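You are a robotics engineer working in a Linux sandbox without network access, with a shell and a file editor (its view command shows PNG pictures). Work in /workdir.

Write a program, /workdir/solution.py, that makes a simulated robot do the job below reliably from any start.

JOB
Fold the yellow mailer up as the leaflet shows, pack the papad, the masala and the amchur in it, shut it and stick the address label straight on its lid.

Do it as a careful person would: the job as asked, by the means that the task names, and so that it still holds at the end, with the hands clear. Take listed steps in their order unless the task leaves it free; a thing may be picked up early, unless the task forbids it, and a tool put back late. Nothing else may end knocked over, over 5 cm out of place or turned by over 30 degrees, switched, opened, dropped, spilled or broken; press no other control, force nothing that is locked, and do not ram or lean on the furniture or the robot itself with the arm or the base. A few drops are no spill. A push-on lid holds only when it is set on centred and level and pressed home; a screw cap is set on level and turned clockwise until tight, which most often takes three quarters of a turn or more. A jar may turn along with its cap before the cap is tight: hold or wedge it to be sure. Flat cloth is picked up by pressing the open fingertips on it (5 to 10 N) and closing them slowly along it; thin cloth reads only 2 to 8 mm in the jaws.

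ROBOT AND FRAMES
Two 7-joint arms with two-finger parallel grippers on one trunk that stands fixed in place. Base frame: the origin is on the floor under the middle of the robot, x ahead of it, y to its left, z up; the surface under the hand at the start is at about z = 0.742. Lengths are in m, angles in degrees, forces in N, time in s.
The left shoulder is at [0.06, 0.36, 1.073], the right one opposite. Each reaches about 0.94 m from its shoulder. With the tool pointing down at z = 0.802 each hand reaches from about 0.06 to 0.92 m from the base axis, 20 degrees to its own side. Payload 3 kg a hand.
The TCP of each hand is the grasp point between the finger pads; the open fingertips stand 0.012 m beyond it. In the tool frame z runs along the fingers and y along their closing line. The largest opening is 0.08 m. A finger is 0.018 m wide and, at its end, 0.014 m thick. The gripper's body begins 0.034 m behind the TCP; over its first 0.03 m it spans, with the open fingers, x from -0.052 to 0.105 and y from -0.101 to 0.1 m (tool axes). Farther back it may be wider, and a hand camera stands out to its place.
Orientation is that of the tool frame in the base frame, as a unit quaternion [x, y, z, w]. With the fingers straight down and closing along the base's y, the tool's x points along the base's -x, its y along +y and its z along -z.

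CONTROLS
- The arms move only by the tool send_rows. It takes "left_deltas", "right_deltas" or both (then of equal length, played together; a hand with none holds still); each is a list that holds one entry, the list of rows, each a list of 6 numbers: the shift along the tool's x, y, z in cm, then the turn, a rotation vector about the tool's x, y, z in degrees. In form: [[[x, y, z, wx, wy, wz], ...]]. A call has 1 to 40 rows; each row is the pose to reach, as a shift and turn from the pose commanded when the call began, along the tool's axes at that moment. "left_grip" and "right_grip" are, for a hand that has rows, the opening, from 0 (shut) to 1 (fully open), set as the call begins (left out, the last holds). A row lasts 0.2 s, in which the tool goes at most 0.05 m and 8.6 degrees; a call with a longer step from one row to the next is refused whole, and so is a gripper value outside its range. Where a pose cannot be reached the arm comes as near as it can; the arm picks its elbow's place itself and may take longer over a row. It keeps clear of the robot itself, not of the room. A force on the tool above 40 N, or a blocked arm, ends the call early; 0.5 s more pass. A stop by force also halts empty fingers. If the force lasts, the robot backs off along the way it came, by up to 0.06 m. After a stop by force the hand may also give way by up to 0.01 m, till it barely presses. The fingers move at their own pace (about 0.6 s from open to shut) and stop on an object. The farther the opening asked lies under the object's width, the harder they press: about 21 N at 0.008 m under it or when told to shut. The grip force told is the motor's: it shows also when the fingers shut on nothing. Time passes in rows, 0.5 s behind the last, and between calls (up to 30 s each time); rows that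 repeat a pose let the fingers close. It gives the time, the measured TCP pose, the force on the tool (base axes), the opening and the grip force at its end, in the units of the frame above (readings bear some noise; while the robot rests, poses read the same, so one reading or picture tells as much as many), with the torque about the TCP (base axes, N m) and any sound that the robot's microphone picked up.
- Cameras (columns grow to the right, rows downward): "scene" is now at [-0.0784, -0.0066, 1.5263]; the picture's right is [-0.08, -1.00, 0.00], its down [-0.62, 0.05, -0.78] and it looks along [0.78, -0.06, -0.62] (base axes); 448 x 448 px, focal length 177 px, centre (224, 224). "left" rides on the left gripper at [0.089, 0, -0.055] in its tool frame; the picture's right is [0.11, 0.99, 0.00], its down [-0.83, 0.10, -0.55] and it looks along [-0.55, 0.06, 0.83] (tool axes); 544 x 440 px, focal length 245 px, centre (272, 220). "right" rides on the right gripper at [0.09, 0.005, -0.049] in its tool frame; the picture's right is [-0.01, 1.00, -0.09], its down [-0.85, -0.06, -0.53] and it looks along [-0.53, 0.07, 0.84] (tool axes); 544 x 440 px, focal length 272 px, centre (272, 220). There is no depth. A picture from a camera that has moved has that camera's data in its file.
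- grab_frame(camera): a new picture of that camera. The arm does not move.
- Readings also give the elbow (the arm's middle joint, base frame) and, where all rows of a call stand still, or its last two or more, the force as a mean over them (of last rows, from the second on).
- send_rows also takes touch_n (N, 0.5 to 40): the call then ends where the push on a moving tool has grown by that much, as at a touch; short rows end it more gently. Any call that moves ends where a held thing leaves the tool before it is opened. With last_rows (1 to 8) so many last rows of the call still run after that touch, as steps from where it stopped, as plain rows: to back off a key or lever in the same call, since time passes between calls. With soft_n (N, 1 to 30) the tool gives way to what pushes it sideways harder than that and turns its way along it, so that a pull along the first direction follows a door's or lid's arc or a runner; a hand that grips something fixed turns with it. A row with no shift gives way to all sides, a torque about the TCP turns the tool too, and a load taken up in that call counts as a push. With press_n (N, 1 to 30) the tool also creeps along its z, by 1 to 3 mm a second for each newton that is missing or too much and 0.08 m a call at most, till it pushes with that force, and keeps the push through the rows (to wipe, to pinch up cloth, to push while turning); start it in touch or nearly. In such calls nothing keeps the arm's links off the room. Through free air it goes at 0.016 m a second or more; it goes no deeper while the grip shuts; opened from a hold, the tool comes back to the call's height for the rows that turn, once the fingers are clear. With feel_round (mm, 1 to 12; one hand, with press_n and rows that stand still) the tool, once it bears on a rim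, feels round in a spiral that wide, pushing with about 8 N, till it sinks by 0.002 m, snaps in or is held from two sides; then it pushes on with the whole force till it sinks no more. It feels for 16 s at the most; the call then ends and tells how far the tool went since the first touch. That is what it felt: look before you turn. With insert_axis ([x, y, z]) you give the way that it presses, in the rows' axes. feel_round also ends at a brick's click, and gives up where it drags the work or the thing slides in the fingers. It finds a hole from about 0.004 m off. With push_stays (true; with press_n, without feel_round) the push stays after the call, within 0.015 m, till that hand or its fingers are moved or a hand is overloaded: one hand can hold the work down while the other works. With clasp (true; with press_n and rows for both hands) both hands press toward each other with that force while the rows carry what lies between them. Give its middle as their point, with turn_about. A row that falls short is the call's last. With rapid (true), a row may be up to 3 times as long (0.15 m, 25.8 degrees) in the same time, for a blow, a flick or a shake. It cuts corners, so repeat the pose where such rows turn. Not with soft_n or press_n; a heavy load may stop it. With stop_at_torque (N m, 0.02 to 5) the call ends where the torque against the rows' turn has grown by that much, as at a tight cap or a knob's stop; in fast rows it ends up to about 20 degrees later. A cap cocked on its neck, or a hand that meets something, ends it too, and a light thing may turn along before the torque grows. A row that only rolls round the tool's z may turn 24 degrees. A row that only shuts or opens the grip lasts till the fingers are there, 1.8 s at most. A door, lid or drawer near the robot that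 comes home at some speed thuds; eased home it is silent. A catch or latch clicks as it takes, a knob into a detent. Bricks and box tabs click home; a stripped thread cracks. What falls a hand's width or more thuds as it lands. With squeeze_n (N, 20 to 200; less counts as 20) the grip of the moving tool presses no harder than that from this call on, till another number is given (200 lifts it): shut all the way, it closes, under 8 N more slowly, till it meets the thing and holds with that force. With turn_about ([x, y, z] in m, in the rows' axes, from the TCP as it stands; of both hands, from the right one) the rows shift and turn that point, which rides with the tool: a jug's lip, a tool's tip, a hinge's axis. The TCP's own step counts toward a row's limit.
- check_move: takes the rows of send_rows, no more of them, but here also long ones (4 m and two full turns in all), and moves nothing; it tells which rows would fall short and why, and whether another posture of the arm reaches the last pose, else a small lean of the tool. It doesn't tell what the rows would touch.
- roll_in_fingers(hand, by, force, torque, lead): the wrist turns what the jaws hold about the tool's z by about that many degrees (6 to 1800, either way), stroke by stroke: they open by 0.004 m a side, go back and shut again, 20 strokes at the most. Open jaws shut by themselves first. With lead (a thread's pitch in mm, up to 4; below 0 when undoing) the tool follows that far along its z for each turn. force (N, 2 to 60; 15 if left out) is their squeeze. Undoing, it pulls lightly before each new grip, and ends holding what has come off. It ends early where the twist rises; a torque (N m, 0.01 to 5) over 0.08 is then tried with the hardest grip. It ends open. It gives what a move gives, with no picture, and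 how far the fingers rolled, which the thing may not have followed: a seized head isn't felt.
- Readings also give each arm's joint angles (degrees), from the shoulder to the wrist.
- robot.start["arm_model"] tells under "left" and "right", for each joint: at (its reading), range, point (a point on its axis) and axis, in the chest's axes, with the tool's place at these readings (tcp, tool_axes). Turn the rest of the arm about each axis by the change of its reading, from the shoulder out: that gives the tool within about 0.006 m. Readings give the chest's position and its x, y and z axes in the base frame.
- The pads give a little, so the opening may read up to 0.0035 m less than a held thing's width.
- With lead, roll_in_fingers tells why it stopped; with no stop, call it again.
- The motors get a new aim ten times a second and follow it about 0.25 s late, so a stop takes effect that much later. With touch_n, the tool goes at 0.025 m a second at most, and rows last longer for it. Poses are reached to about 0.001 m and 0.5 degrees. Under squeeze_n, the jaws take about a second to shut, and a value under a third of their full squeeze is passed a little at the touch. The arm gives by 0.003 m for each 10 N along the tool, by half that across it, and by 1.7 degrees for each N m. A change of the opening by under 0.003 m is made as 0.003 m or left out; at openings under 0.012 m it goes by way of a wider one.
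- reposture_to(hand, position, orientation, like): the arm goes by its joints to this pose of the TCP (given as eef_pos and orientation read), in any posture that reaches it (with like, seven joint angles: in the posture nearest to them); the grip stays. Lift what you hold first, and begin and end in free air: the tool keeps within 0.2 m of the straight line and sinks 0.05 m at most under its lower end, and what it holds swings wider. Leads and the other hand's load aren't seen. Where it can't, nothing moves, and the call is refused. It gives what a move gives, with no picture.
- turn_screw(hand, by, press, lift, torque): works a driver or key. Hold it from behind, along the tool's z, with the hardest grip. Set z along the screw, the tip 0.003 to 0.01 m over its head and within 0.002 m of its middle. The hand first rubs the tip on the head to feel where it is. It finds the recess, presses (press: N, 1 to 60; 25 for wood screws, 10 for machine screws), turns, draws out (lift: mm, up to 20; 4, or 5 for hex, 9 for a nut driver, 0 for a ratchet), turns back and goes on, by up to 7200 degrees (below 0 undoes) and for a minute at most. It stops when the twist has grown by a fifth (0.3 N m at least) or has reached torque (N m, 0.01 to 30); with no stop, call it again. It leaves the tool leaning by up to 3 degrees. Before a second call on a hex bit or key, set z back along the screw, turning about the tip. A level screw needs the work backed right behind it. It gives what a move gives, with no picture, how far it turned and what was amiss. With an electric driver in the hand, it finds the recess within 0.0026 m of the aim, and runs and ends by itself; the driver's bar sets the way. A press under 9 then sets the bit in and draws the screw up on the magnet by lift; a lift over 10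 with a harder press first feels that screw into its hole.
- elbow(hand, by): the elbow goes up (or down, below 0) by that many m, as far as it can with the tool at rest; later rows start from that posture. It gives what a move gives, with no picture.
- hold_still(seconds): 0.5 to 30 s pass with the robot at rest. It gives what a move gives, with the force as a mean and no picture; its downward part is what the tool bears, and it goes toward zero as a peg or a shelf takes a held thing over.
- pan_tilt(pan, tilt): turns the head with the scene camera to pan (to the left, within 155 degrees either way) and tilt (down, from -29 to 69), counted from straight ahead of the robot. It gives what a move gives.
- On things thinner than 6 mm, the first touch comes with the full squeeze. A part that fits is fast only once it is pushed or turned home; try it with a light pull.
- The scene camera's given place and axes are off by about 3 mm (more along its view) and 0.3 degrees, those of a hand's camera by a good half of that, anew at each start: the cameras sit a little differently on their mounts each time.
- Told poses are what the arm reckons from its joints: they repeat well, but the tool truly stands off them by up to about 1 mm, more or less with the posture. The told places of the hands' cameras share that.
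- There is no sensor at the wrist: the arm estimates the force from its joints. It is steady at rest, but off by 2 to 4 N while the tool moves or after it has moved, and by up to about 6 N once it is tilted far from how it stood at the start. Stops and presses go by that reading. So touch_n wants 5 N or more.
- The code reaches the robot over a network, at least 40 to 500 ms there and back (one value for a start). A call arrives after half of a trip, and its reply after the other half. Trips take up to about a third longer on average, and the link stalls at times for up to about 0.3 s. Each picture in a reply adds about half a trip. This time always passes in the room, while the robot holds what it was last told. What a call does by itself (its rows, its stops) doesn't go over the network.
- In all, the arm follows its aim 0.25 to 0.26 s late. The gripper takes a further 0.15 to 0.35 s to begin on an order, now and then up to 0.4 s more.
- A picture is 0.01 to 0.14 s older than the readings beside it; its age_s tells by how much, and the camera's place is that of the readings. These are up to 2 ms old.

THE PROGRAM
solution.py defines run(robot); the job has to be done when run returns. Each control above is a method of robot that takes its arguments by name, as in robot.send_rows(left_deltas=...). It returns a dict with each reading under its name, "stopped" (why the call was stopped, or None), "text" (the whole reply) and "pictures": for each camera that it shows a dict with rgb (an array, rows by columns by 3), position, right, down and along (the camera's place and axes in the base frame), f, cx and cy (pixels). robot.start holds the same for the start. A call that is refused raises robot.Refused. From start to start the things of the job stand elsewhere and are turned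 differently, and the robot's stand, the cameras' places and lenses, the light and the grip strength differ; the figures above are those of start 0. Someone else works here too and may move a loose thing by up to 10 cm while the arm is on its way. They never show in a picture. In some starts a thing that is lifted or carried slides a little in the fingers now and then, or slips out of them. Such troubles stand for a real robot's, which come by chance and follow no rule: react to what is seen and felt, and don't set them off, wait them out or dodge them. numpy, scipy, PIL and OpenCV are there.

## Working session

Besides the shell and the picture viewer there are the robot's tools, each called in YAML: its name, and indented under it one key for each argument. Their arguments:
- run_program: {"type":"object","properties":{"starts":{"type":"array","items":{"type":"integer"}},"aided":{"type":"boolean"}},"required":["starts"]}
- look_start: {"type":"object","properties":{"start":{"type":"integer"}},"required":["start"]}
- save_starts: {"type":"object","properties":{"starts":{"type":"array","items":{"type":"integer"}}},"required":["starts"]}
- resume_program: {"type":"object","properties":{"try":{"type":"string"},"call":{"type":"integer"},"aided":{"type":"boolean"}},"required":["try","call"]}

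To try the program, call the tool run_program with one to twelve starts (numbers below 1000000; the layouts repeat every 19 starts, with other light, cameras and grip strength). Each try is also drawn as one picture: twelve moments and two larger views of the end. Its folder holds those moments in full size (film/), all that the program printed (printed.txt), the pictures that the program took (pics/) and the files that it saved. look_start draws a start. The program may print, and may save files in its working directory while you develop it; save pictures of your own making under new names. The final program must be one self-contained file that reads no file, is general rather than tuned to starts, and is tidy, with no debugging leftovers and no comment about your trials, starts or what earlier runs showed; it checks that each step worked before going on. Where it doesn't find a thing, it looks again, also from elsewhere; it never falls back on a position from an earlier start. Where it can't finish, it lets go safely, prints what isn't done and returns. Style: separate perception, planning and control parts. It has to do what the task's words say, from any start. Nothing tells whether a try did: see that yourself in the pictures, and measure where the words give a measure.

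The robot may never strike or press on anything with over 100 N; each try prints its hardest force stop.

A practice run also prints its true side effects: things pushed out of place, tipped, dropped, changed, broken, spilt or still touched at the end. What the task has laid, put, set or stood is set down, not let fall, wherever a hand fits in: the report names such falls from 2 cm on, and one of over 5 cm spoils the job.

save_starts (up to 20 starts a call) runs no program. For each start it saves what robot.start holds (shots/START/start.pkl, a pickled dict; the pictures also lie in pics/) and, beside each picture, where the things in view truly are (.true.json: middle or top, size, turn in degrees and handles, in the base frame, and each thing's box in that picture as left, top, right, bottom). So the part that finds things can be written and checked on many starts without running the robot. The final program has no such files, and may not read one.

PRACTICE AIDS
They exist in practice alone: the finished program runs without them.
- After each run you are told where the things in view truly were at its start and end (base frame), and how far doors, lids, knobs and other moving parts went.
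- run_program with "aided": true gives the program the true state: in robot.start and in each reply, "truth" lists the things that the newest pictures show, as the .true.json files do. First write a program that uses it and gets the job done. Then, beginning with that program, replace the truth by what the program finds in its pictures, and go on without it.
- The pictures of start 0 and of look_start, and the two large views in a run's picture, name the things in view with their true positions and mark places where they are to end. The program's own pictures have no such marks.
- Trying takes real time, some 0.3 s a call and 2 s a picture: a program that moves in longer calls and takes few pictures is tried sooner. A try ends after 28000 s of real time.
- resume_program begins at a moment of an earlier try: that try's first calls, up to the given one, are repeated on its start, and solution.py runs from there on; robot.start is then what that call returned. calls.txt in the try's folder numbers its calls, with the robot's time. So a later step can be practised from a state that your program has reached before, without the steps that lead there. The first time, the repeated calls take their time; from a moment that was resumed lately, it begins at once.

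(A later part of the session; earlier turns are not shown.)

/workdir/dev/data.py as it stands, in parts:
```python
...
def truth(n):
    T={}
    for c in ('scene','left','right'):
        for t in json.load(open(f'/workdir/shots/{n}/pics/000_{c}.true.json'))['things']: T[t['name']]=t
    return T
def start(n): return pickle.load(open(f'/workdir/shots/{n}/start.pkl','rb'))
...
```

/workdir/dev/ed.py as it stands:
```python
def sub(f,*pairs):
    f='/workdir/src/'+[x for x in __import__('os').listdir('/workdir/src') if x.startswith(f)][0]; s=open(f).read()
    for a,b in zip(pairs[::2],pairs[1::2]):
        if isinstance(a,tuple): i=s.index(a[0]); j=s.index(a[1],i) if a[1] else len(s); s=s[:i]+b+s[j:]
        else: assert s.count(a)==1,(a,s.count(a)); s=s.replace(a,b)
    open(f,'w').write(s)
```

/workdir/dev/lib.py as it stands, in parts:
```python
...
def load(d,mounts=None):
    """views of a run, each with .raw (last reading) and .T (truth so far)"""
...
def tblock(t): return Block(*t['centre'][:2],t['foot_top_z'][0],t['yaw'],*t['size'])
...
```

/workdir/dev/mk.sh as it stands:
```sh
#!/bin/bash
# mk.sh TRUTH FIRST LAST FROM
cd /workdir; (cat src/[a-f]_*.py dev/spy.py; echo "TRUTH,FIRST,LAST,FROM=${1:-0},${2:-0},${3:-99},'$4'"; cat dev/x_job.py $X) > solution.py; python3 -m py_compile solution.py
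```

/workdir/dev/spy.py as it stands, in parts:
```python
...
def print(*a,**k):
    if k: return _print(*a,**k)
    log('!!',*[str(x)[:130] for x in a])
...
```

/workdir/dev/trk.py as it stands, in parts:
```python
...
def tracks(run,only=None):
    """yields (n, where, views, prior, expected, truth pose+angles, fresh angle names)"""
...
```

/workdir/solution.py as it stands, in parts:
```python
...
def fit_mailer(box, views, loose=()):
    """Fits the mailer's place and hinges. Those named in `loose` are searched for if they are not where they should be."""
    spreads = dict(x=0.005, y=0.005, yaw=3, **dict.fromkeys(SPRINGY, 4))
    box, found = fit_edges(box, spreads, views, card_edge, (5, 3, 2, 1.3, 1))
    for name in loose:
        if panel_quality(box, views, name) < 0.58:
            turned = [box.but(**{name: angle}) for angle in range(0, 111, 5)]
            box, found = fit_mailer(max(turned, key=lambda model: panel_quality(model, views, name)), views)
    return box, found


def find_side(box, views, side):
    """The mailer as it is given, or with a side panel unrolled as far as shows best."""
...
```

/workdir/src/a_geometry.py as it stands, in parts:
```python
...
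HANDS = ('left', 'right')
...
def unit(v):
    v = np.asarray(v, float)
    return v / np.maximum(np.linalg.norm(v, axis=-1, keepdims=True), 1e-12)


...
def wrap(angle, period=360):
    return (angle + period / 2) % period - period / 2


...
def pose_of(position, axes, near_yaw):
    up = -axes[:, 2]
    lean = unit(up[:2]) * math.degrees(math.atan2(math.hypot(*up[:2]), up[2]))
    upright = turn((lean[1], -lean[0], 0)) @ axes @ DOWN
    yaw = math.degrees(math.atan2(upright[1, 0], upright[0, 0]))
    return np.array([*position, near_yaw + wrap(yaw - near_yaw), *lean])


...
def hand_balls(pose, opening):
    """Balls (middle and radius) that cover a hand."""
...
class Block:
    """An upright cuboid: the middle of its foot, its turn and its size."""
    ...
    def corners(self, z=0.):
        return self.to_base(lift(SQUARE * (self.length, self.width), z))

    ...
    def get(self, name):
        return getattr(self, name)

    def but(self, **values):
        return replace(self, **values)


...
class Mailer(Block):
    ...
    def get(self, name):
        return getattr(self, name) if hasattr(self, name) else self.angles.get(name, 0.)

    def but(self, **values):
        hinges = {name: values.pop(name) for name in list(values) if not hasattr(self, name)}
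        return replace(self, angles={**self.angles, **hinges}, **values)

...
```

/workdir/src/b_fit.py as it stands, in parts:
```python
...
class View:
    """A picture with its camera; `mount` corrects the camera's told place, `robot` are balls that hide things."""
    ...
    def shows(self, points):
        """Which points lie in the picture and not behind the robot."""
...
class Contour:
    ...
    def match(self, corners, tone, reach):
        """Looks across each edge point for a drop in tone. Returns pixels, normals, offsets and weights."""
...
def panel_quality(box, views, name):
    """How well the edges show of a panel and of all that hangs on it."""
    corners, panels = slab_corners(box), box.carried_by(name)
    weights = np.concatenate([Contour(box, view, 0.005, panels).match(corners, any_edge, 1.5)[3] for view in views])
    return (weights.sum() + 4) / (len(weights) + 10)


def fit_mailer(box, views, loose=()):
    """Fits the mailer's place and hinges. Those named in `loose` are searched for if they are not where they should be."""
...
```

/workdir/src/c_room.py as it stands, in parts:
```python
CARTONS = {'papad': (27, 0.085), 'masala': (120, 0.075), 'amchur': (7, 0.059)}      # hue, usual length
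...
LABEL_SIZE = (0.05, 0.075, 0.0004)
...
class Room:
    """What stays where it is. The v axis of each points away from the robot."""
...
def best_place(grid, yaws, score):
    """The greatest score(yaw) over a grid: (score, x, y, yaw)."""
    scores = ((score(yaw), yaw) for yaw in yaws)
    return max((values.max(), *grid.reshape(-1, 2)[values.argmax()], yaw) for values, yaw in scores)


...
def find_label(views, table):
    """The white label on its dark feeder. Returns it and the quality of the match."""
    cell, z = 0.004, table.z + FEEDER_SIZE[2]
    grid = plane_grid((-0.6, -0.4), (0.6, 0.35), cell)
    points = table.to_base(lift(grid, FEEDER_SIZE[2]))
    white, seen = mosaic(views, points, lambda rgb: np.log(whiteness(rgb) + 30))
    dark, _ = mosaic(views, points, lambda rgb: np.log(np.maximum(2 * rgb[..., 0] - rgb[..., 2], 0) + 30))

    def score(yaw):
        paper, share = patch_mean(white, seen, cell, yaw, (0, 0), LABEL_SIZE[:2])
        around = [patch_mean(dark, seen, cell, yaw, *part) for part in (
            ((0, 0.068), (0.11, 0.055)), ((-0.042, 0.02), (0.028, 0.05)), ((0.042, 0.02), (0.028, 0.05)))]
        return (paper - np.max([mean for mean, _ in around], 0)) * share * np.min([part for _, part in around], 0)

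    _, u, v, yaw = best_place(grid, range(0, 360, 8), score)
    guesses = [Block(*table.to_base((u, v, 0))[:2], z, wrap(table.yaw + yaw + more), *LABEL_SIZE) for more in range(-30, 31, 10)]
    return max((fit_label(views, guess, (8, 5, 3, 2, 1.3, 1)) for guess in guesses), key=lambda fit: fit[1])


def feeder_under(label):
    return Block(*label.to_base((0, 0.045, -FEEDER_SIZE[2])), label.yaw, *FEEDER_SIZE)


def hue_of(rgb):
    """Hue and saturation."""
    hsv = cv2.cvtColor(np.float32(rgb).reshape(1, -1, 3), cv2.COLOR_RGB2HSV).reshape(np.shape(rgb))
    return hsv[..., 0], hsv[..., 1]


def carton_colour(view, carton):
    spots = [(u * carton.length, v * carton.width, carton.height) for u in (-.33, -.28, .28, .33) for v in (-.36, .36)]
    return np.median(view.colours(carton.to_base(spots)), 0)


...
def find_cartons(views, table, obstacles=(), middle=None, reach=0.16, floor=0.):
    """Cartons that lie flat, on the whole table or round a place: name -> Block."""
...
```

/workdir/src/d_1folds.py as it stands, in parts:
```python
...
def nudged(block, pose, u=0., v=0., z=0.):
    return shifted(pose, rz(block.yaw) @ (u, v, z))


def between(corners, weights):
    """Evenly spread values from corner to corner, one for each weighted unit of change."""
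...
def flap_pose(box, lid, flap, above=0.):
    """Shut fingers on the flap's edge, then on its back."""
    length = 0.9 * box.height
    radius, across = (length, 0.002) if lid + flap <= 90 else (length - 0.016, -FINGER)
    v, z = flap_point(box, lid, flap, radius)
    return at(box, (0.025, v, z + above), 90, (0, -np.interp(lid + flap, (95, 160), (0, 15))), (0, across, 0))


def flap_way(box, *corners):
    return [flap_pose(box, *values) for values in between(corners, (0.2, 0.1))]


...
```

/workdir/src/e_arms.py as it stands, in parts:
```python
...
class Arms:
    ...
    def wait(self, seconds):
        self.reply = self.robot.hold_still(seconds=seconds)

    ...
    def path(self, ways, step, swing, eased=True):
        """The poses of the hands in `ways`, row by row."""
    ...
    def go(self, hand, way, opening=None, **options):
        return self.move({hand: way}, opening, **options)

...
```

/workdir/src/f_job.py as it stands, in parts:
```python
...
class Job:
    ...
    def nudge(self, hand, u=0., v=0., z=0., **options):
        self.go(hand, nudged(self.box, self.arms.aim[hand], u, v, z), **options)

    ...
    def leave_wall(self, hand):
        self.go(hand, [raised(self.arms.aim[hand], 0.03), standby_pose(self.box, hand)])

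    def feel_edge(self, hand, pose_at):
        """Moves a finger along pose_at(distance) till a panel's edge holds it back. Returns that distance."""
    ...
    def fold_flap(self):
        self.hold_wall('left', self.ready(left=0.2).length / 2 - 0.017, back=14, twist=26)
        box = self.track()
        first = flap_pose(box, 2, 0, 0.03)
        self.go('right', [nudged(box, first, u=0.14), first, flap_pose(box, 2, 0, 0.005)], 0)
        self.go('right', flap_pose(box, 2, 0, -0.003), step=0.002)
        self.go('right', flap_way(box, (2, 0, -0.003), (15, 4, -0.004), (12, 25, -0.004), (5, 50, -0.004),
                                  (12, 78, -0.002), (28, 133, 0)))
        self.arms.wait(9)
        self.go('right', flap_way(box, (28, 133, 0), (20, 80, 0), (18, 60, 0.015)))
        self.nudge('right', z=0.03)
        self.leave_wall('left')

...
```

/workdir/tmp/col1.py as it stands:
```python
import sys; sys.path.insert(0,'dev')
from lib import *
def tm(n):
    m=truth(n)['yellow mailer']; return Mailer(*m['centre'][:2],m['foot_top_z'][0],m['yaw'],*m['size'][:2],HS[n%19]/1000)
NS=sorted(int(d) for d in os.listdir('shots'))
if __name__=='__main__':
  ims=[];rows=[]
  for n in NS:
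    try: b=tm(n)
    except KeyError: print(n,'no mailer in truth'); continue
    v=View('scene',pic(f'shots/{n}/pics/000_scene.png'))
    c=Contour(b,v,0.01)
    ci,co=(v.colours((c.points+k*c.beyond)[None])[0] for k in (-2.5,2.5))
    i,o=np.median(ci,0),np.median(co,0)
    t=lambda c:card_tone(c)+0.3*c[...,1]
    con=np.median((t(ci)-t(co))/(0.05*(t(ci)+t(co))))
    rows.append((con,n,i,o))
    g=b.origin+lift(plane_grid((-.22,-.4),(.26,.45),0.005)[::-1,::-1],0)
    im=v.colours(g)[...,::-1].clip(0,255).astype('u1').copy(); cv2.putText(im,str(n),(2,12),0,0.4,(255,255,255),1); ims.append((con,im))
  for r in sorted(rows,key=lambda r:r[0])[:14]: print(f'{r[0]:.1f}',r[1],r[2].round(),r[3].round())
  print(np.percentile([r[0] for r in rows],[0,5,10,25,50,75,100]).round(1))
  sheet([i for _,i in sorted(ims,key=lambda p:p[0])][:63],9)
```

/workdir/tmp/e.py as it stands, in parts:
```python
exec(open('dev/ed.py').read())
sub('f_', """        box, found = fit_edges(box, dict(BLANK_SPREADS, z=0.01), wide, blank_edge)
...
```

```bash
cd /workdir && cat > tmp/col4.py <<'P'
import sys; sys.path.insert(0,'tmp')
from col1 import *
k=int(sys.argv[1]); N=L=0; H={c:[] for c in CARTONS}
rooms={}
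for f in glob.glob('runs/0[678]*_start*/state1.pkl'):
    try: rooms[int(f.split('start')[1].split('/')[0])%19]=Room(*[Block(**b) for b in pickle.load(open(f,'rb'))['room']])
    except Exception: pass
for n in NS[k::2]:
    s=start(n); room=rooms[n%19]; T=truth(n)
    balls=np.vstack([hand_balls(pose_of(np.array(s[h+'_eef_pos']),Rotation.from_quat(s[h+'_orientation']).as_matrix(),0),0.08) for h in HANDS])
    for cam in HANDS:
        v=View(cam,pic(f'shots/{n}/pics/000_{cam}.png'),None,balls); here={t['name'] for t in json.load(open(f'shots/{n}/pics/000_{cam}.true.json'))['things']}
        for c in CARTONS:
            if c not in here: continue
            t=tblock(T[c])
            if not v.shows(t.corners(0.02)).all() or unit(v.eye-t.origin)[2]<0.6: continue
            N+=1; hs=hue_of(carton_colour(v,t)); H[c].append((wrap(hs[0]),hs[1]))
            f=find_cartons([v],room.table,(room.leaflet,room.feeder),t.origin,0.16)
            if c not in f or np.linalg.norm(f[c].origin-t.origin)>0.007 or abs(wrap(2*(f[c].yaw-t.yaw)))>10: print(n,cam,c,{a:(b.origin-t.origin).round(3)[:2] for a,b in f.items()},np.round(hs,2))
        if 'address label' in here:
            t=T['address label']; t=Block(*t['centre'],t['yaw'],*LABEL_SIZE)
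            if v.shows(feeder_under(t).corners(0.075)).all() and v.shows(t.corners()).all() and unit(v.eye-t.origin)[2]>0.6:
                L+=1; l,q=find_label([v],room.table)
                if q<0.7 or np.linalg.norm(l.origin-t.origin)>0.007 or abs(wrap(l.yaw-t.yaw))>4: print(n,cam,'label',round(q,2),(l.origin-t.origin).round(3),round(wrap(l.yaw-t.yaw)))
print(N,L,{c:(np.min(h,0).round(2),np.max(h,0).round(2)) for c,h in H.items()})
P
export OMP_NUM_THREADS=1; time (python3 tmp/col4.py 0 > tmp/o1.txt & python3 tmp/col4.py 1 > tmp/o2.txt; wait); cat tmp/o1.txt tmp/o2.txt
```

```text
2 right label 0.97 [-0.001  0.004 -0.001] 179
8 left papad {'amchur': array([-0.09 ,  0.116]), 'papad': array([-0.007, -0.006])} [17.01  0.65]
179 32 {'papad': (array([13.89,  0.55], dtype=float32), array([33.32,  0.98], dtype=float32)), 'masala': (array([89.92,  0.35], dtype=float32), array([140.45,   0.9 ], dtype=float32)), 'amchur': (array([-2.65,  0.63], dtype=float32), array([18.59,  1.  ], dtype=float32))}
1005 left papad {'papad': array([-0.007, -0.003]), 'masala': array([-0.092, -0.089]), 'amchur': array([-0.081,  0.065])} [20.41  0.63]
1005 left amchur {'papad': array([ 0.067, -0.074]), 'amchur': array([-0.007, -0.006])} [4.39 0.91]
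1045 right amchur {'amchur': array([0.007, 0.003])} [0.67 0.65]
1047 right label 0.7 [ 0.003 -0.004 -0.001] 0
1077 left masala {'papad': array([ 0.098, -0.005]), 'amchur': array([ 0.014, -0.094]), 'masala': array([0.007, 0.002])} [121.66   0.5 ]
1083 right label 0.88 [ 0.002 -0.002 -0.   ] -180
167 28 {'papad': (array([15.08,  0.39], dtype=float32), array([36.7 ,  0.99], dtype=float32)), 'masala': (array([96.63,  0.43], dtype=float32), array([136.7 ,   0.92], dtype=float32)), 'amchur': (array([-3.14,  0.62], dtype=float32), array([17.85,  0.99], dtype=float32))}
real	1m12.500s
user	2m15.885s
sys	0m0.426s
```

```bash
cd /workdir && grep -n -A8 "^def between" src/*.py; python3 - <<'P'
exec(open('dev/ed.py').read())
sub('c_','best_place(grid, range(0, 360, 8), score)','best_place(grid, range(-88, 89, 8), score)',
'"""The white label on its dark feeder. Returns it and the quality of the match."""','"""The white label on the near side of its dark feeder. Returns it and the quality of the match."""')
sub('d_1','''def flap_way(box, *corners):
    return [flap_pose(box, *values) for values in between(corners, (0.2, 0.1))]
''','''def flap_ways(box, lid, flap):
    """From where lid and flap rest: drags the flap's edge forward and down till it is overbent; then lets it go."""
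    corners = (15, 4, -0.004), (12, 25, -0.004), (5, 50, -0.004), (12, 78, -0.002), (28, 133, 0)
    ways = ([(lid, flap, -0.003)] + [corner for corner in corners if corner[1] > flap],
            [corners[-1], (20, 80, 0), (18, 60, 0.015)])
    return [[flap_pose(box, *values) for values in between(way, (0.2, 0.1))] for way in ways]
''')
sub('f_',('''        first = flap_pose(box, 2, 0, 0.03)''','''        self.nudge('right', z=0.03)
        self.leave_wall('left')'''),'''        bent = box.get('flap') > 15
        rest = (box.get('lid'), box.get('flap')) if bent else (2, 0)
        first = flap_pose(box, *rest, 0.03)
        self.go('right', [nudged(box, first, u=0.14), first, flap_pose(box, *rest, 0.006)], 0)
        lower = 0 if bent else self.feel_edge('right', lambda depth: flap_pose(box, *rest, -0.001 - depth)) + 0.0005
        bending, leaving = flap_ways(box.but(z=box.z - lower), *rest)
        self.go('right', bending)
        self.arms.wait(9)
        self.go('right', leaving)
''')
P
cat > tmp/fl3.py <<'P'
exec(open('/workdir/dev/trk.py').read())
def fit2(box, views, loose=()):
    box,found=fit_mailer(box,views)
    if any(panel_quality(box, views, name) < 0.58 for name in loose):
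        turned = [box.but(**dict(zip(loose, angles))) for angles in itertools.product(range(0, 111, 5), repeat=len(loose))]
        return fit_mailer(max(turned, key=lambda model: min(panel_quality(model, views, name) for name in loose)), views)
    return box,found
for run in sys.argv[1:]:
  for n,w,views,prior,e,t,A,T in tracks(run):
    if len(e)<2: continue
    b0=fit_mailer(prior.but(**e),views)[0]; q0=[round(panel_quality(b0,views,k),2) for k in e]
    if min(q0)>0.58: continue
    t0=time.time(); b=fit2(prior.but(**e),views,e)[0]; b1=fit_mailer(prior.but(**e),views,e)[0]
    print(run,n,*q0,*[f'{k} true {t.get(k):.0f} q{panel_quality(t,views,k):.2f} old {b1.get(k):.0f} new {b.get(k):.0f} q{panel_quality(b,views,k):.2f}|' for k in e],f'{time.time()-t0:.0f}s')
P
OMP_NUM_THREADS=1 python3 tmp/fl3.py 082_70 082_57 082_58 082_73 082_74 082_75 082_76 082_77 082_78 080_57 080_67 080_68 080_69 080_70
```

```text
src/d_1folds.py:20:def between(corners, weights):
src/d_1folds.py-21-    """Evenly spread values from corner to corner, one for each weighted unit of change."""
src/d_1folds.py-22-    values = []
src/d_1folds.py-23-    for start, end in zip(corners, corners[1:]):
src/d_1folds.py-24-        count = math.ceil(np.abs(np.subtract(end, start))[:len(weights)] @ weights)
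src/d_1folds.py-25-        values += list(np.linspace(start, end, max(count, 1) + 1)[1:])
src/d_1folds.py-26-    return values
src/d_1folds.py-27-
src/d_1folds.py-28-
082_70 526 0.24 0.34 flap true 44 q0.39 old 29 new 43 q0.77| lid true -1 q0.45 old 3 new 0 q0.80| 32s
082_70 551 0.52 0.66 flap true 46 q0.52 old 44 new 44 q0.78| lid true 1 q0.39 old 2 new 3 q0.80| 29s
082_70 576 0.37 0.44 flap true 46 q0.45 old 31 new 45 q0.76| lid true 1 q0.54 old 12 new 2 q0.80| 30s
080_57 508 0.27 0.41 flap true 62 q0.70 old 34 new 63 q0.88| lid true 2 q0.66 old 6 new 3 q0.81| 35s
```

```bash
cd /workdir && python3 - <<'P'
exec(open('dev/ed.py').read())
sub('b_',('''    for name in loose:
        if panel_quality''','''    return box, found


def find_side'''),'''
    def clearness(model):
        return min(panel_quality(model, views, name) for name in loose)

    if loose and clearness(box) < 0.58:
        turned = (box.but(**dict(zip(loose, angles))) for angles in itertools.product(range(0, 111, 6), repeat=len(loose)))
        return fit_mailer(max(turned, key=clearness), views)
'''))
P
cat > tmp/fl3.py <<'P'
exec(open('/workdir/dev/trk.py').read())
for run,ns in (('082_70',[526,551,576]),('080_57',[508])):
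  for n,w,views,prior,e,t,A,T in tracks(run,ns):
    t0=time.time(); b=fit_mailer(prior.but(**e),views,e)[0]
    print(run,n,*[f'{k} true {t.get(k):.0f} new {b.get(k):.0f} q{panel_quality(b,views,k):.2f}|' for k in e],f'{time.time()-t0:.0f}s')
P
OMP_NUM_THREADS=1 python3 tmp/fl3.py; cat src/[a-z]_*.py > solution.py; OMP_NUM_THREADS=1 timeout 500 python3 dev/dry2.py 3 2>&1 | tail -5; dev/mk.sh 0 0 99
```

```text
082_70 526 flap true 44 new 29 q0.44| lid true -1 new 3 q0.69| 2s
082_70 551 flap true 46 new 44 q0.78| lid true 1 new 2 q0.81| 1s
082_70 576 flap true 46 new 31 q0.63| lid true 1 new 12 q0.64| 1s
080_57 508 flap true 62 new 34 q0.40| lid true 2 new 6 q0.64| 1s
3 [0.51, 0.05, -85.0] ear: l j6 0@4, l REACH -12@4  File "<stdin>", line 13
    '''))
        ^
SyntaxError: unmatched ')'
```

```bash
cd /workdir && python3 - <<'P'
exec(open('dev/ed.py').read())
sub('b_',('''    for name in loose:
        if panel_quality''','''    return box, found


def find_side'''),'''
    def clearness(model):
        return min(panel_quality(model, views, name) for name in loose)

    if loose and clearness(box) < 0.58:
        turned = (box.but(**dict(zip(loose, angles))) for angles in itertools.product(range(0, 111, 6), repeat=len(loose)))
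        return fit_mailer(max(turned, key=clearness), views)
''')
P
OMP_NUM_THREADS=1 python3 tmp/fl3.py; dev/mk.sh 0 0 99
```

```text
082_70 526 flap true 44 new 42 q0.76| lid true -1 new 1 q0.79| 20s
082_70 551 flap true 46 new 33 q0.58| lid true 1 new 5 q0.76| 19s
082_70 576 flap true 46 new 44 q0.77| lid true 1 new 3 q0.79| 19s
080_57 508 flap true 62 new 63 q0.88| lid true 2 new 3 q0.81| 21s
```

```bash
cd /workdir && python3 - <<'P'
exec(open('dev/ed.py').read())
sub('b_','''        return fit_mailer(max(turned, key=clearness), views)
''','''        return max((fit_mailer(model, views) for model in sorted(turned, key=clearness)[-4:]), key=lambda fit: clearness(fit[0]))
''')
P
OMP_NUM_THREADS=1 python3 tmp/fl3.py; dev/mk.sh 0 0 99
```

```text
082_70 526 flap true 44 new 44 q0.77| lid true -1 new -1 q0.80| 20s
082_70 551 flap true 46 new 43 q0.77| lid true 1 new 4 q0.80| 19s
082_70 576 flap true 46 new 44 q0.77| lid true 1 new 3 q0.79| 19s
080_57 508 flap true 62 new 63 q0.88| lid true 2 new 3 q0.81| 21s
```

run_program:
  starts: [79,1078,1081,1043,1087,1011,70,1058,1063,1095]
  aided: true

```text
start 79: the program ran to its end; ended at 935 s after 513 calls; force stops 0; side effects: none; picture: runs/088_start79/film.png
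truly, at the start (base frame, m): yellow mailer middle [0.543, 0.049, 0.739], turned -89.0 degrees; papad middle [0.458, 0.416, 0.747], turned 4.0 degrees; yellow mailer inside top [0.547, 0.049, 0.74], turned -89.0 degrees; masala middle [0.639, 0.458, 0.747], turned 0.0 degrees; amchur middle [0.612, 0.359, 0.747], turned 178.0 degrees; address label middle [0.703, -0.347, 0.813], turned -51.0 degrees; yellow mailer right front ear middle [0.466, -0.06, 0.739], turned to -0.0 degrees (shut 90.0, open 0.0); yellow mailer right outer wall middle [0.545, -0.067, 0.739], turned to -0.0 degrees (shut 90.0, open 0.0); yellow mailer right wall top middle [0.546, -0.098, 0.739], turned to -0.0 degrees (shut 90.0, open 0.0); yellow mailer right inner wall middle [0.546, -0.129, 0.739], turned to -0.0 degrees (shut 90.0, open 0.0); yellow mailer front wall middle [0.463, 0.048, 0.739], turned to 0.0 degrees (shut 90.0, open 0.0); yellow mailer right back ear middle [0.624, -0.058, 0.739], turned to 0.0 degrees (shut 90.0, open 0.0); yellow mailer back wall middle [0.624, 0.05, 0.739], turned to -0.0 degrees (shut 90.0, open 0.0); yellow mailer right lid wing middle [0.705, -0.046, 0.739], turned to 0.0 degrees (shut 90.0, open 0.0); yellow mailer left front ear middle [0.462, 0.156, 0.739], turned to -0.0 degrees (shut 90.0, open 0.0); yellow mailer left outer wall middle [0.541, 0.166, 0.739], turned to -0.0 degrees (shut 90.0, open 0.0)
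truly, at the end (base frame, m): address label middle [0.516, 0.03, 0.794], turned -84.0 degrees; yellow mailer left wall top middle [0.503, 0.136, 0.795], turned to 78.8 degrees (shut 90.0, open 0.0); yellow mailer right wall top middle [0.522, -0.034, 0.794], turned to 94.5 degrees (shut 90.0, open 0.0); yellow mailer left lid wing middle [0.505, 0.127, 0.772], turned to 91.5 degrees (shut 90.0, open 0.0); yellow mailer right lid wing middle [0.523, -0.025, 0.772], turned to 91.5 degrees (shut 90.0, open 0.0); yellow mailer left outer wall middle [0.503, 0.139, 0.767], turned to 89.6 degrees (shut 90.0, open 0.0); yellow mailer right outer wall middle [0.523, -0.037, 0.767], turned to 89.5 degrees (shut 90.0, open 0.0); yellow mailer left inner wall middle [0.504, 0.132, 0.769], turned to 100.4 degrees (shut 90.0, open 0.0); yellow mailer right inner wall middle [0.522, -0.03, 0.767], turned to 84.7 degrees (shut 90.0, open 0.0); yellow mailer lid middle [0.513, 0.051, 0.792], turned to 91.5 degrees (shut 90.0, open 0.0); yellow mailer front wall middle [0.46, 0.045, 0.766], turned to 89.4 degrees (shut 90.0, open 0.0); yellow mailer tuck flap middle [0.463, 0.045, 0.766], turned to 88.0 degrees (shut 90.0, open 0.0); yellow mailer back wall middle [0.565, 0.057, 0.767], turned to 91.1 degrees (shut 90.0, open 0.0); label feeder middle [0.738, -0.319, 0.775], turned -51.0 degrees
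truly, parts that move: yellow mailer right front ear turns from 90 (shut) to 0 (open) degrees: -0 at the start, -13.3 to 137.3 on the way, 89.4 at the end; yellow mailer right outer wall turns from 90 (shut) to 0 (open) degrees: -0 at the start, -1 to 90.5 on the way, 89.5 at the end; yellow mailer right wall top turns from 90 (shut) to 0 (open) degrees: -0 at the start, -0.2 to 94.9 on the way, 94.5 at the end; yellow mailer right inner wall turns from 90 (shut) to 0 (open) degrees: -0 at the start, -0 to 111.2 on the way, 84.7 at the end; yellow mailer front wall turns from 90 (shut) to 0 (open) degrees: 0 at the start, 0 to 141.1 on the way, 89.4 at the end; yellow mailer right back ear turns from 90 (shut) to 0 (open) degrees: 0 at the start, -6.7 to 137.5 on the way, 89.5 at the end; yellow mailer back wall turns from 90 (shut) to 0 (open) degrees: -0 at the start, -0 to 91.4 on the way, 91.1 at the end; yellow mailer right lid wing turns from 90 (shut) to 0 (open) degrees: 0 at the start, 0 to 155.1 on the way, 91.5 at the end

start 1078: the program ran to its end; ended at 956 s after 520 calls; force stops 0; side effects: none; picture: runs/088_start1078/film.png
truly, at the start (base frame, m): yellow mailer middle [0.519, 0.13, 0.75], turned -119.0 degrees; papad middle [0.534, 0.441, 0.757], turned -22.0 degrees; yellow mailer inside top [0.523, 0.128, 0.752], turned -119.0 degrees; masala middle [0.685, 0.381, 0.759], turned 148.0 degrees; amchur middle [0.445, 0.396, 0.758], turned -7.0 degrees; address label middle [0.748, -0.248, 0.824], turned -48.0 degrees; yellow mailer right lid wing middle [0.614, -0.039, 0.75], turned to 0.0 degrees (shut 90.0, open 0.0); yellow mailer right back ear middle [0.536, -0.006, 0.75], turned to 0.0 degrees (shut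 90.0, open 0.0); yellow mailer lid middle [0.663, 0.05, 0.75], turned to -0.0 degrees (shut 90.0, open 0.0); yellow mailer back wall middle [0.592, 0.089, 0.75], turned to -0.0 degrees (shut 90.0, open 0.0); yellow mailer tuck flap middle [0.731, 0.012, 0.75], turned to -0.0 degrees (shut 90.0, open 0.0); yellow mailer right outer wall middle [0.46, 0.025, 0.75], turned to -0.0 degrees (shut 90.0, open 0.0); yellow mailer left front ear middle [0.501, 0.266, 0.75], turned to -0.0 degrees (shut 90.0, open 0.0); yellow mailer right inner wall middle [0.428, -0.033, 0.75], turned to -0.0 degrees (shut 90.0, open 0.0); yellow mailer left lid wing middle [0.713, 0.138, 0.75], turned to 0.0 degrees (shut 90.0, open 0.0); yellow mailer left inner wall middle [0.61, 0.293, 0.75], turned to -0.0 degrees (shut 90.0, open 0.0)
truly, at the end (base frame, m): address label middle [0.524, -0.047, 0.81], turned -79.0 degrees; yellow mailer right wall top middle [0.537, -0.111, 0.811], turned to 85.5 degrees (shut 90.0, open 0.0); yellow mailer left wall top middle [0.503, 0.06, 0.811], turned to 85.6 degrees (shut 90.0, open 0.0); yellow mailer right lid wing middle [0.536, -0.101, 0.787], turned to 92.9 degrees (shut 90.0, open 0.0); yellow mailer right outer wall middle [0.538, -0.114, 0.781], turned to 89.6 degrees (shut 90.0, open 0.0); yellow mailer left lid wing middle [0.505, 0.052, 0.787], turned to 92.6 degrees (shut 90.0, open 0.0); yellow mailer right inner wall middle [0.536, -0.107, 0.782], turned to 93.8 degrees (shut 90.0, open 0.0); yellow mailer left outer wall middle [0.502, 0.064, 0.781], turned to 89.6 degrees (shut 90.0, open 0.0); yellow mailer left inner wall middle [0.503, 0.057, 0.782], turned to 93.7 degrees (shut 90.0, open 0.0); yellow mailer lid middle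 [0.52, -0.025, 0.809], turned to 91.1 degrees (shut 90.0, open 0.0); yellow mailer tuck flap middle [0.47, -0.035, 0.78], turned to 88.5 degrees (shut 90.0, open 0.0); yellow mailer front wall middle [0.468, -0.036, 0.78], turned to 89.3 degrees (shut 90.0, open 0.0); yellow mailer back wall middle [0.571, -0.015, 0.781], turned to 91.1 degrees (shut 90.0, open 0.0); label feeder middle [0.782, -0.218, 0.786], turned -48.0 degrees
truly, parts that move: yellow mailer right lid wing turns from 90 (shut) to 0 (open) degrees: 0 at the start, 0 to 156.6 on the way, 92.9 at the end; yellow mailer right back ear turns from 90 (shut) to 0 (open) degrees: 0 at the start, -5.8 to 136.3 on the way, 89.5 at the end; yellow mailer lid turns from 90 (shut) to 0 (open) degrees: -0 at the start, -0 to 91.1 on the way, 91.1 at the end; yellow mailer back wall turns from 90 (shut) to 0 (open) degrees: -0 at the start, -0 to 91.3 on the way, 91.1 at the end; yellow mailer tuck flap turns from 90 (shut) to 0 (open) degrees: -0 at the start, -0 to 129.3 on the way, 88.5 at the end; yellow mailer right outer wall turns from 90 (shut) to 0 (open) degrees: -0 at the start, -1.3 to 90.5 on the way, 89.6 at the end; yellow mailer left front ear turns from 90 (shut) to 0 (open) degrees: -0 at the start, -11.5 to 139.2 on the way, 89.5 at the end; yellow mailer right inner wall turns from 90 (shut) to 0 (open) degrees: -0 at the start, -0 to 133.8 on the way, 93.8 at the end

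start 1081: the program ran to its end; ended at 1235 s after 579 calls; force stops 1, the hardest at 40 N; side effects: none; picture: runs/088_start1081/film.png
truly, at the start (base frame, m): yellow mailer middle [0.421, -0.297, 0.748], turned -85.0 degrees; papad middle [0.637, -0.011, 0.756], turned -112.0 degrees; yellow mailer inside top [0.426, -0.297, 0.749], turned -85.0 degrees; masala middle [0.548, -0.099, 0.757], turned 20.0 degrees; amchur middle [0.563, 0.06, 0.757], turned -123.0 degrees; address label middle [0.411, -0.587, 0.822], turned -130.0 degrees; label feeder middle [0.446, -0.617, 0.784], turned -130.0 degrees; yellow mailer right inner wall middle [0.437, -0.48, 0.748], turned to -0.0 degrees (shut 90.0, open 0.0); yellow mailer right wall top middle [0.435, -0.449, 0.748], turned to -0.0 degrees (shut 90.0, open 0.0); yellow mailer left lid wing middle [0.579, -0.182, 0.748], turned to 0.0 degrees (shut 90.0, open 0.0); yellow mailer right outer wall middle [0.432, -0.417, 0.748], turned to -0.0 degrees (shut 90.0, open 0.0); yellow mailer right front ear middle [0.349, -0.416, 0.748], turned to -0.0 degrees (shut 90.0, open 0.0); yellow mailer left back ear middle [0.494, -0.178, 0.748], turned to 0.0 degrees (shut 90.0, open 0.0); yellow mailer right back ear middle [0.513, -0.402, 0.748], turned to 0.0 degrees (shut 90.0, open 0.0); yellow mailer left inner wall middle [0.405, -0.114, 0.748], turned to -0.0 degrees (shut 90.0, open 0.0); yellow mailer left wall top middle [0.408, -0.145, 0.748], turned to -0.0 degrees (shut 90.0, open 0.0)
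truly, at the end (base frame, m): address label middle [0.483, -0.129, 0.805], turned -83.0 degrees; yellow mailer right wall top middle [0.492, -0.194, 0.805], turned to 93.3 degrees (shut 90.0, open 0.0); yellow mailer left wall top middle [0.469, -0.018, 0.806], turned to 83.3 degrees (shut 90.0, open 0.0); yellow mailer right lid wing middle [0.492, -0.186, 0.782], turned to 90.8 degrees (shut 90.0, open 0.0); yellow mailer right outer wall middle [0.493, -0.197, 0.777], turned to 89.5 degrees (shut 90.0, open 0.0); yellow mailer right inner wall middle [0.492, -0.19, 0.777], turned to 86.0 degrees (shut 90.0, open 0.0); yellow mailer left lid wing middle [0.471, -0.027, 0.782], turned to 91.3 degrees (shut 90.0, open 0.0); yellow mailer left outer wall middle [0.469, -0.015, 0.777], turned to 89.5 degrees (shut 90.0, open 0.0); yellow mailer left inner wall middle [0.47, -0.022, 0.778], turned to 96.0 degrees (shut 90.0, open 0.0); yellow mailer lid middle [0.481, -0.106, 0.803], turned to 91.4 degrees (shut 90.0, open 0.0); yellow mailer front wall middle [0.426, -0.113, 0.776], turned to 89.4 degrees (shut 90.0, open 0.0); yellow mailer tuck flap middle [0.429, -0.113, 0.775], turned to 88.1 degrees (shut 90.0, open 0.0); yellow mailer back wall middle [0.535, -0.099, 0.777], turned to 91.0 degrees (shut 90.0, open 0.0); mailer leaflet middle [0.809, -0.316, 0.879], turned -100.0 degrees; label feeder middle [0.446, -0.617, 0.784], turned -130.0 degrees
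truly, parts that move: yellow mailer right inner wall turns from 90 (shut) to 0 (open) degrees: -0 at the start, -0 to 138.4 on the way, 86 at the end; yellow mailer right wall top turns from 90 (shut) to 0 (open) degrees: -0 at the start, -0.3 to 95 on the way, 93.3 at the end; yellow mailer left lid wing turns from 90 (shut) to 0 (open) degrees: 0 at the start, -0.3 to 153.7 on the way, 91.3 at the end; yellow mailer right outer wall turns from 90 (shut) to 0 (open) degrees: -0 at the start, -0.8 to 90.6 on the way, 89.5 at the end; yellow mailer right front ear turns from 90 (shut) to 0 (open) degrees: -0 at the start, -12.7 to 140.1 on the way, 89.5 at the end; yellow mailer left back ear turns from 90 (shut) to 0 (open) degrees: 0 at the start, -6.8 to 136.1 on the way, 89.5 at the end; yellow mailer right back ear turns from 90 (shut) to 0 (open) degrees: 0 at the start, -6.8 to 136 on the way, 89.5 at the end; yellow mailer left inner wall turns from 90 (shut) to 0 (open) degrees: -0 at the start, -0 to 131.1 on the way, 96 at the end

start 1043: the program ran to its end; ended at 1297 s after 626 calls; force stops 2, the hardest at 40 N; side effects: none; picture: runs/088_start1043/film.png
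truly, at the start (base frame, m): yellow mailer middle [0.421, -0.297, 0.748], turned -85.0 degrees; papad middle [0.637, -0.011, 0.756], turned -112.0 degrees; yellow mailer inside top [0.426, -0.297, 0.749], turned -85.0 degrees; masala middle [0.548, -0.099, 0.757], turned 20.0 degrees; amchur middle [0.563, 0.06, 0.757], turned -123.0 degrees; address label middle [0.411, -0.587, 0.822], turned -130.0 degrees; label feeder middle [0.446, -0.617, 0.784], turned -130.0 degrees; yellow mailer right inner wall middle [0.437, -0.48, 0.748], turned to -0.0 degrees (shut 90.0, open 0.0); yellow mailer right wall top middle [0.435, -0.449, 0.748], turned to -0.0 degrees (shut 90.0, open 0.0); yellow mailer left inner wall middle [0.405, -0.114, 0.748], turned to -0.0 degrees (shut 90.0, open 0.0); yellow mailer right outer wall middle [0.432, -0.417, 0.748], turned to -0.0 degrees (shut 90.0, open 0.0); yellow mailer left wall top middle [0.408, -0.145, 0.748], turned to -0.0 degrees (shut 90.0, open 0.0); yellow mailer right back ear middle [0.513, -0.402, 0.748], turned to 0.0 degrees (shut 90.0, open 0.0); yellow mailer right front ear middle [0.349, -0.416, 0.748], turned to -0.0 degrees (shut 90.0, open 0.0); yellow mailer left outer wall middle [0.411, -0.177, 0.748], turned to -0.0 degrees (shut 90.0, open 0.0); yellow mailer left back ear middle [0.494, -0.178, 0.748], turned to 0.0 degrees (shut 90.0, open 0.0)
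truly, at the end (base frame, m): address label middle [0.473, -0.065, 0.805], turned -83.0 degrees; yellow mailer left wall top middle [0.458, 0.043, 0.806], turned to 86.6 degrees (shut 90.0, open 0.0); yellow mailer right wall top middle [0.478, -0.134, 0.805], turned to 88.5 degrees (shut 90.0, open 0.0); yellow mailer right lid wing middle [0.478, -0.124, 0.782], turned to 92.4 degrees (shut 90.0, open 0.0); yellow mailer left lid wing middle [0.46, 0.034, 0.782], turned to 92.2 degrees (shut 90.0, open 0.0); yellow mailer left outer wall middle [0.457, 0.046, 0.777], turned to 89.5 degrees (shut 90.0, open 0.0); yellow mailer right outer wall middle [0.479, -0.137, 0.777], turned to 89.5 degrees (shut 90.0, open 0.0); yellow mailer left inner wall middle [0.458, 0.039, 0.778], turned to 92.7 degrees (shut 90.0, open 0.0); yellow mailer right inner wall middle [0.478, -0.13, 0.778], turned to 90.8 degrees (shut 90.0, open 0.0); yellow mailer lid middle [0.468, -0.045, 0.803], turned to 91.5 degrees (shut 90.0, open 0.0); yellow mailer front wall middle [0.413, -0.052, 0.776], turned to 89.4 degrees (shut 90.0, open 0.0); yellow mailer tuck flap middle [0.416, -0.052, 0.775], turned to 88.0 degrees (shut 90.0, open 0.0); yellow mailer back wall middle [0.522, -0.039, 0.777], turned to 91.0 degrees (shut 90.0, open 0.0); mailer leaflet middle [0.809, -0.316, 0.879], turned -100.0 degrees
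truly, parts that move: yellow mailer right inner wall turns from 90 (shut) to 0 (open) degrees: -0 at the start, -0 to 133.4 on the way, 90.8 at the end; yellow mailer right wall top turns from 90 (shut) to 0 (open) degrees: -0 at the start, -0.2 to 88.9 on the way, 88.5 at the end; yellow mailer left inner wall turns from 90 (shut) to 0 (open) degrees: -0 at the start, -0 to 129 on the way, 92.7 at the end; yellow mailer right outer wall turns from 90 (shut) to 0 (open) degrees: -0 at the start, -1.2 to 90.5 on the way, 89.5 at the end; yellow mailer left wall top turns from 90 (shut) to 0 (open) degrees: -0 at the start, -0.2 to 86.9 on the way, 86.6 at the end; yellow mailer right back ear turns from 90 (shut) to 0 (open) degrees: 0 at the start, -6.4 to 137.3 on the way, 89.5 at the end; yellow mailer right front ear turns from 90 (shut) to 0 (open) degrees: -0 at the start, -11.8 to 140.9 on the way, 89.5 at the end; yellow mailer left outer wall turns from 90 (shut) to 0 (open) degrees: -0 at the start, -0 to 91 on the way, 89.5 at the end

start 1087: the program ran to its end; ended at 1243 s after 621 calls; force stops 0; side effects: none; picture: runs/088_start1087/film.png
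truly, at the start (base frame, m): yellow mailer middle [0.449, -0.037, 0.738], turned -79.0 degrees; papad middle [0.577, 0.329, 0.745], turned -80.0 degrees; yellow mailer inside top [0.454, -0.036, 0.739], turned -79.0 degrees; masala middle [0.659, 0.22, 0.747], turned -43.0 degrees; amchur middle [0.477, 0.308, 0.747], turned 34.0 degrees; address label middle [0.526, -0.348, 0.812], turned -70.0 degrees; label feeder middle [0.569, -0.333, 0.774], turned -70.0 degrees; yellow mailer right wall top middle [0.481, -0.198, 0.738], turned to -0.0 degrees (shut 90.0, open 0.0); yellow mailer right inner wall middle [0.487, -0.231, 0.738], turned to -0.0 degrees (shut 90.0, open 0.0); yellow mailer right outer wall middle [0.474, -0.163, 0.738], turned to -0.0 degrees (shut 90.0, open 0.0); yellow mailer left inner wall middle [0.411, 0.158, 0.738], turned to -0.0 degrees (shut 90.0, open 0.0); yellow mailer right back ear middle [0.555, -0.135, 0.738], turned to 0.0 degrees (shut 90.0, open 0.0); yellow mailer right front ear middle [0.389, -0.168, 0.738], turned to -0.0 degrees (shut 90.0, open 0.0); yellow mailer left wall top middle [0.418, 0.125, 0.738], turned to -0.0 degrees (shut 90.0, open 0.0); yellow mailer right lid wing middle [0.639, -0.111, 0.738], turned to 0.0 degrees (shut 90.0, open 0.0); yellow mailer left back ear middle [0.51, 0.094, 0.738], turned to 0.0 degrees (shut 90.0, open 0.0)
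truly, at the end (base frame, m): address label middle [0.581, 0.079, 0.801], turned -71.0 degrees; yellow mailer right wall top middle [0.605, 0.013, 0.802], turned to 80.5 degrees (shut 90.0, open 0.0); yellow mailer left wall top middle [0.543, 0.19, 0.802], turned to 82.5 degrees (shut 90.0, open 0.0); yellow mailer right lid wing middle [0.603, 0.022, 0.776], turned to 91.6 degrees (shut 90.0, open 0.0); yellow mailer left lid wing middle [0.547, 0.182, 0.776], turned to 91.0 degrees (shut 90.0, open 0.0); yellow mailer right outer wall middle [0.606, 0.01, 0.77], turned to 89.6 degrees (shut 90.0, open 0.0); yellow mailer right inner wall middle [0.603, 0.017, 0.772], turned to 98.8 degrees (shut 90.0, open 0.0); yellow mailer left outer wall middle [0.542, 0.193, 0.77], turned to 89.6 degrees (shut 90.0, open 0.0); yellow mailer left inner wall middle [0.545, 0.186, 0.772], turned to 96.8 degrees (shut 90.0, open 0.0); yellow mailer lid middle [0.574, 0.102, 0.799], turned to 91.4 degrees (shut 90.0, open 0.0); yellow mailer front wall middle [0.522, 0.083, 0.769], turned to 89.3 degrees (shut 90.0, open 0.0); yellow mailer tuck flap middle [0.525, 0.084, 0.769], turned to 88.2 degrees (shut 90.0, open 0.0); yellow mailer back wall middle [0.625, 0.119, 0.77], turned to 91.1 degrees (shut 90.0, open 0.0); label feeder middle [0.569, -0.333, 0.774], turned -70.0 degrees; mailer leaflet middle [0.893, 0.1, 0.869], turned -79.0 degrees
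truly, parts that move: yellow mailer right wall top turns from 90 (shut) to 0 (open) degrees: -0 at the start, -0.2 to 91.1 on the way, 80.5 at the end; yellow mailer right inner wall turns from 90 (shut) to 0 (open) degrees: -0 at the start, -0 to 101.8 on the way, 98.8 at the end; yellow mailer right outer wall turns from 90 (shut) to 0 (open) degrees: -0 at the start, -1.3 to 90.4 on the way, 89.6 at the end; yellow mailer left inner wall turns from 90 (shut) to 0 (open) degrees: -0 at the start, -0 to 130.7 on the way, 96.8 at the end; yellow mailer right back ear turns from 90 (shut) to 0 (open) degrees: 0 at the start, -6.7 to 136.6 on the way, 89.5 at the end; yellow mailer right front ear turns from 90 (shut) to 0 (open) degrees: -0 at the start, -13.5 to 139 on the way, 89.5 at the end; yellow mailer left wall top turns from 90 (shut) to 0 (open) degrees: -0 at the start, -0 to 82.7 on the way, 82.5 at the end; yellow mailer right lid wing turns from 90 (shut) to 0 (open) degrees: 0 at the start, 0 to 154.7 on the way, 91.6 at the end

start 1011: the program ran to its end; ended at 1174 s after 589 calls; force stops 2, the hardest at 60 N; side effects: none; picture: runs/088_start1011/film.png
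truly, at the start (base frame, m): yellow mailer middle [0.449, -0.037, 0.738], turned -79.0 degrees; papad middle [0.577, 0.329, 0.745], turned -80.0 degrees; yellow mailer inside top [0.454, -0.036, 0.739], turned -79.0 degrees; masala middle [0.659, 0.22, 0.747], turned -43.0 degrees; amchur middle [0.477, 0.308, 0.747], turned 34.0 degrees; address label middle [0.526, -0.348, 0.812], turned -70.0 degrees; yellow mailer right back ear middle [0.555, -0.135, 0.738], turned to 0.0 degrees (shut 90.0, open 0.0); yellow mailer right outer wall middle [0.474, -0.163, 0.738], turned to -0.0 degrees (shut 90.0, open 0.0); yellow mailer back wall middle [0.534, -0.02, 0.738], turned to -0.0 degrees (shut 90.0, open 0.0); yellow mailer right wall top middle [0.481, -0.198, 0.738], turned to -0.0 degrees (shut 90.0, open 0.0); yellow mailer right lid wing middle [0.639, -0.111, 0.738], turned to 0.0 degrees (shut 90.0, open 0.0); yellow mailer right inner wall middle [0.487, -0.232, 0.738], turned to -0.0 degrees (shut 90.0, open 0.0); yellow mailer right front ear middle [0.389, -0.168, 0.738], turned to -0.0 degrees (shut 90.0, open 0.0); yellow mailer lid middle [0.617, -0.004, 0.738], turned to -0.0 degrees (shut 90.0, open 0.0); yellow mailer front wall middle [0.365, -0.053, 0.738], turned to -0.0 degrees (shut 90.0, open 0.0); label feeder middle [0.569, -0.333, 0.774], turned -70.0 degrees
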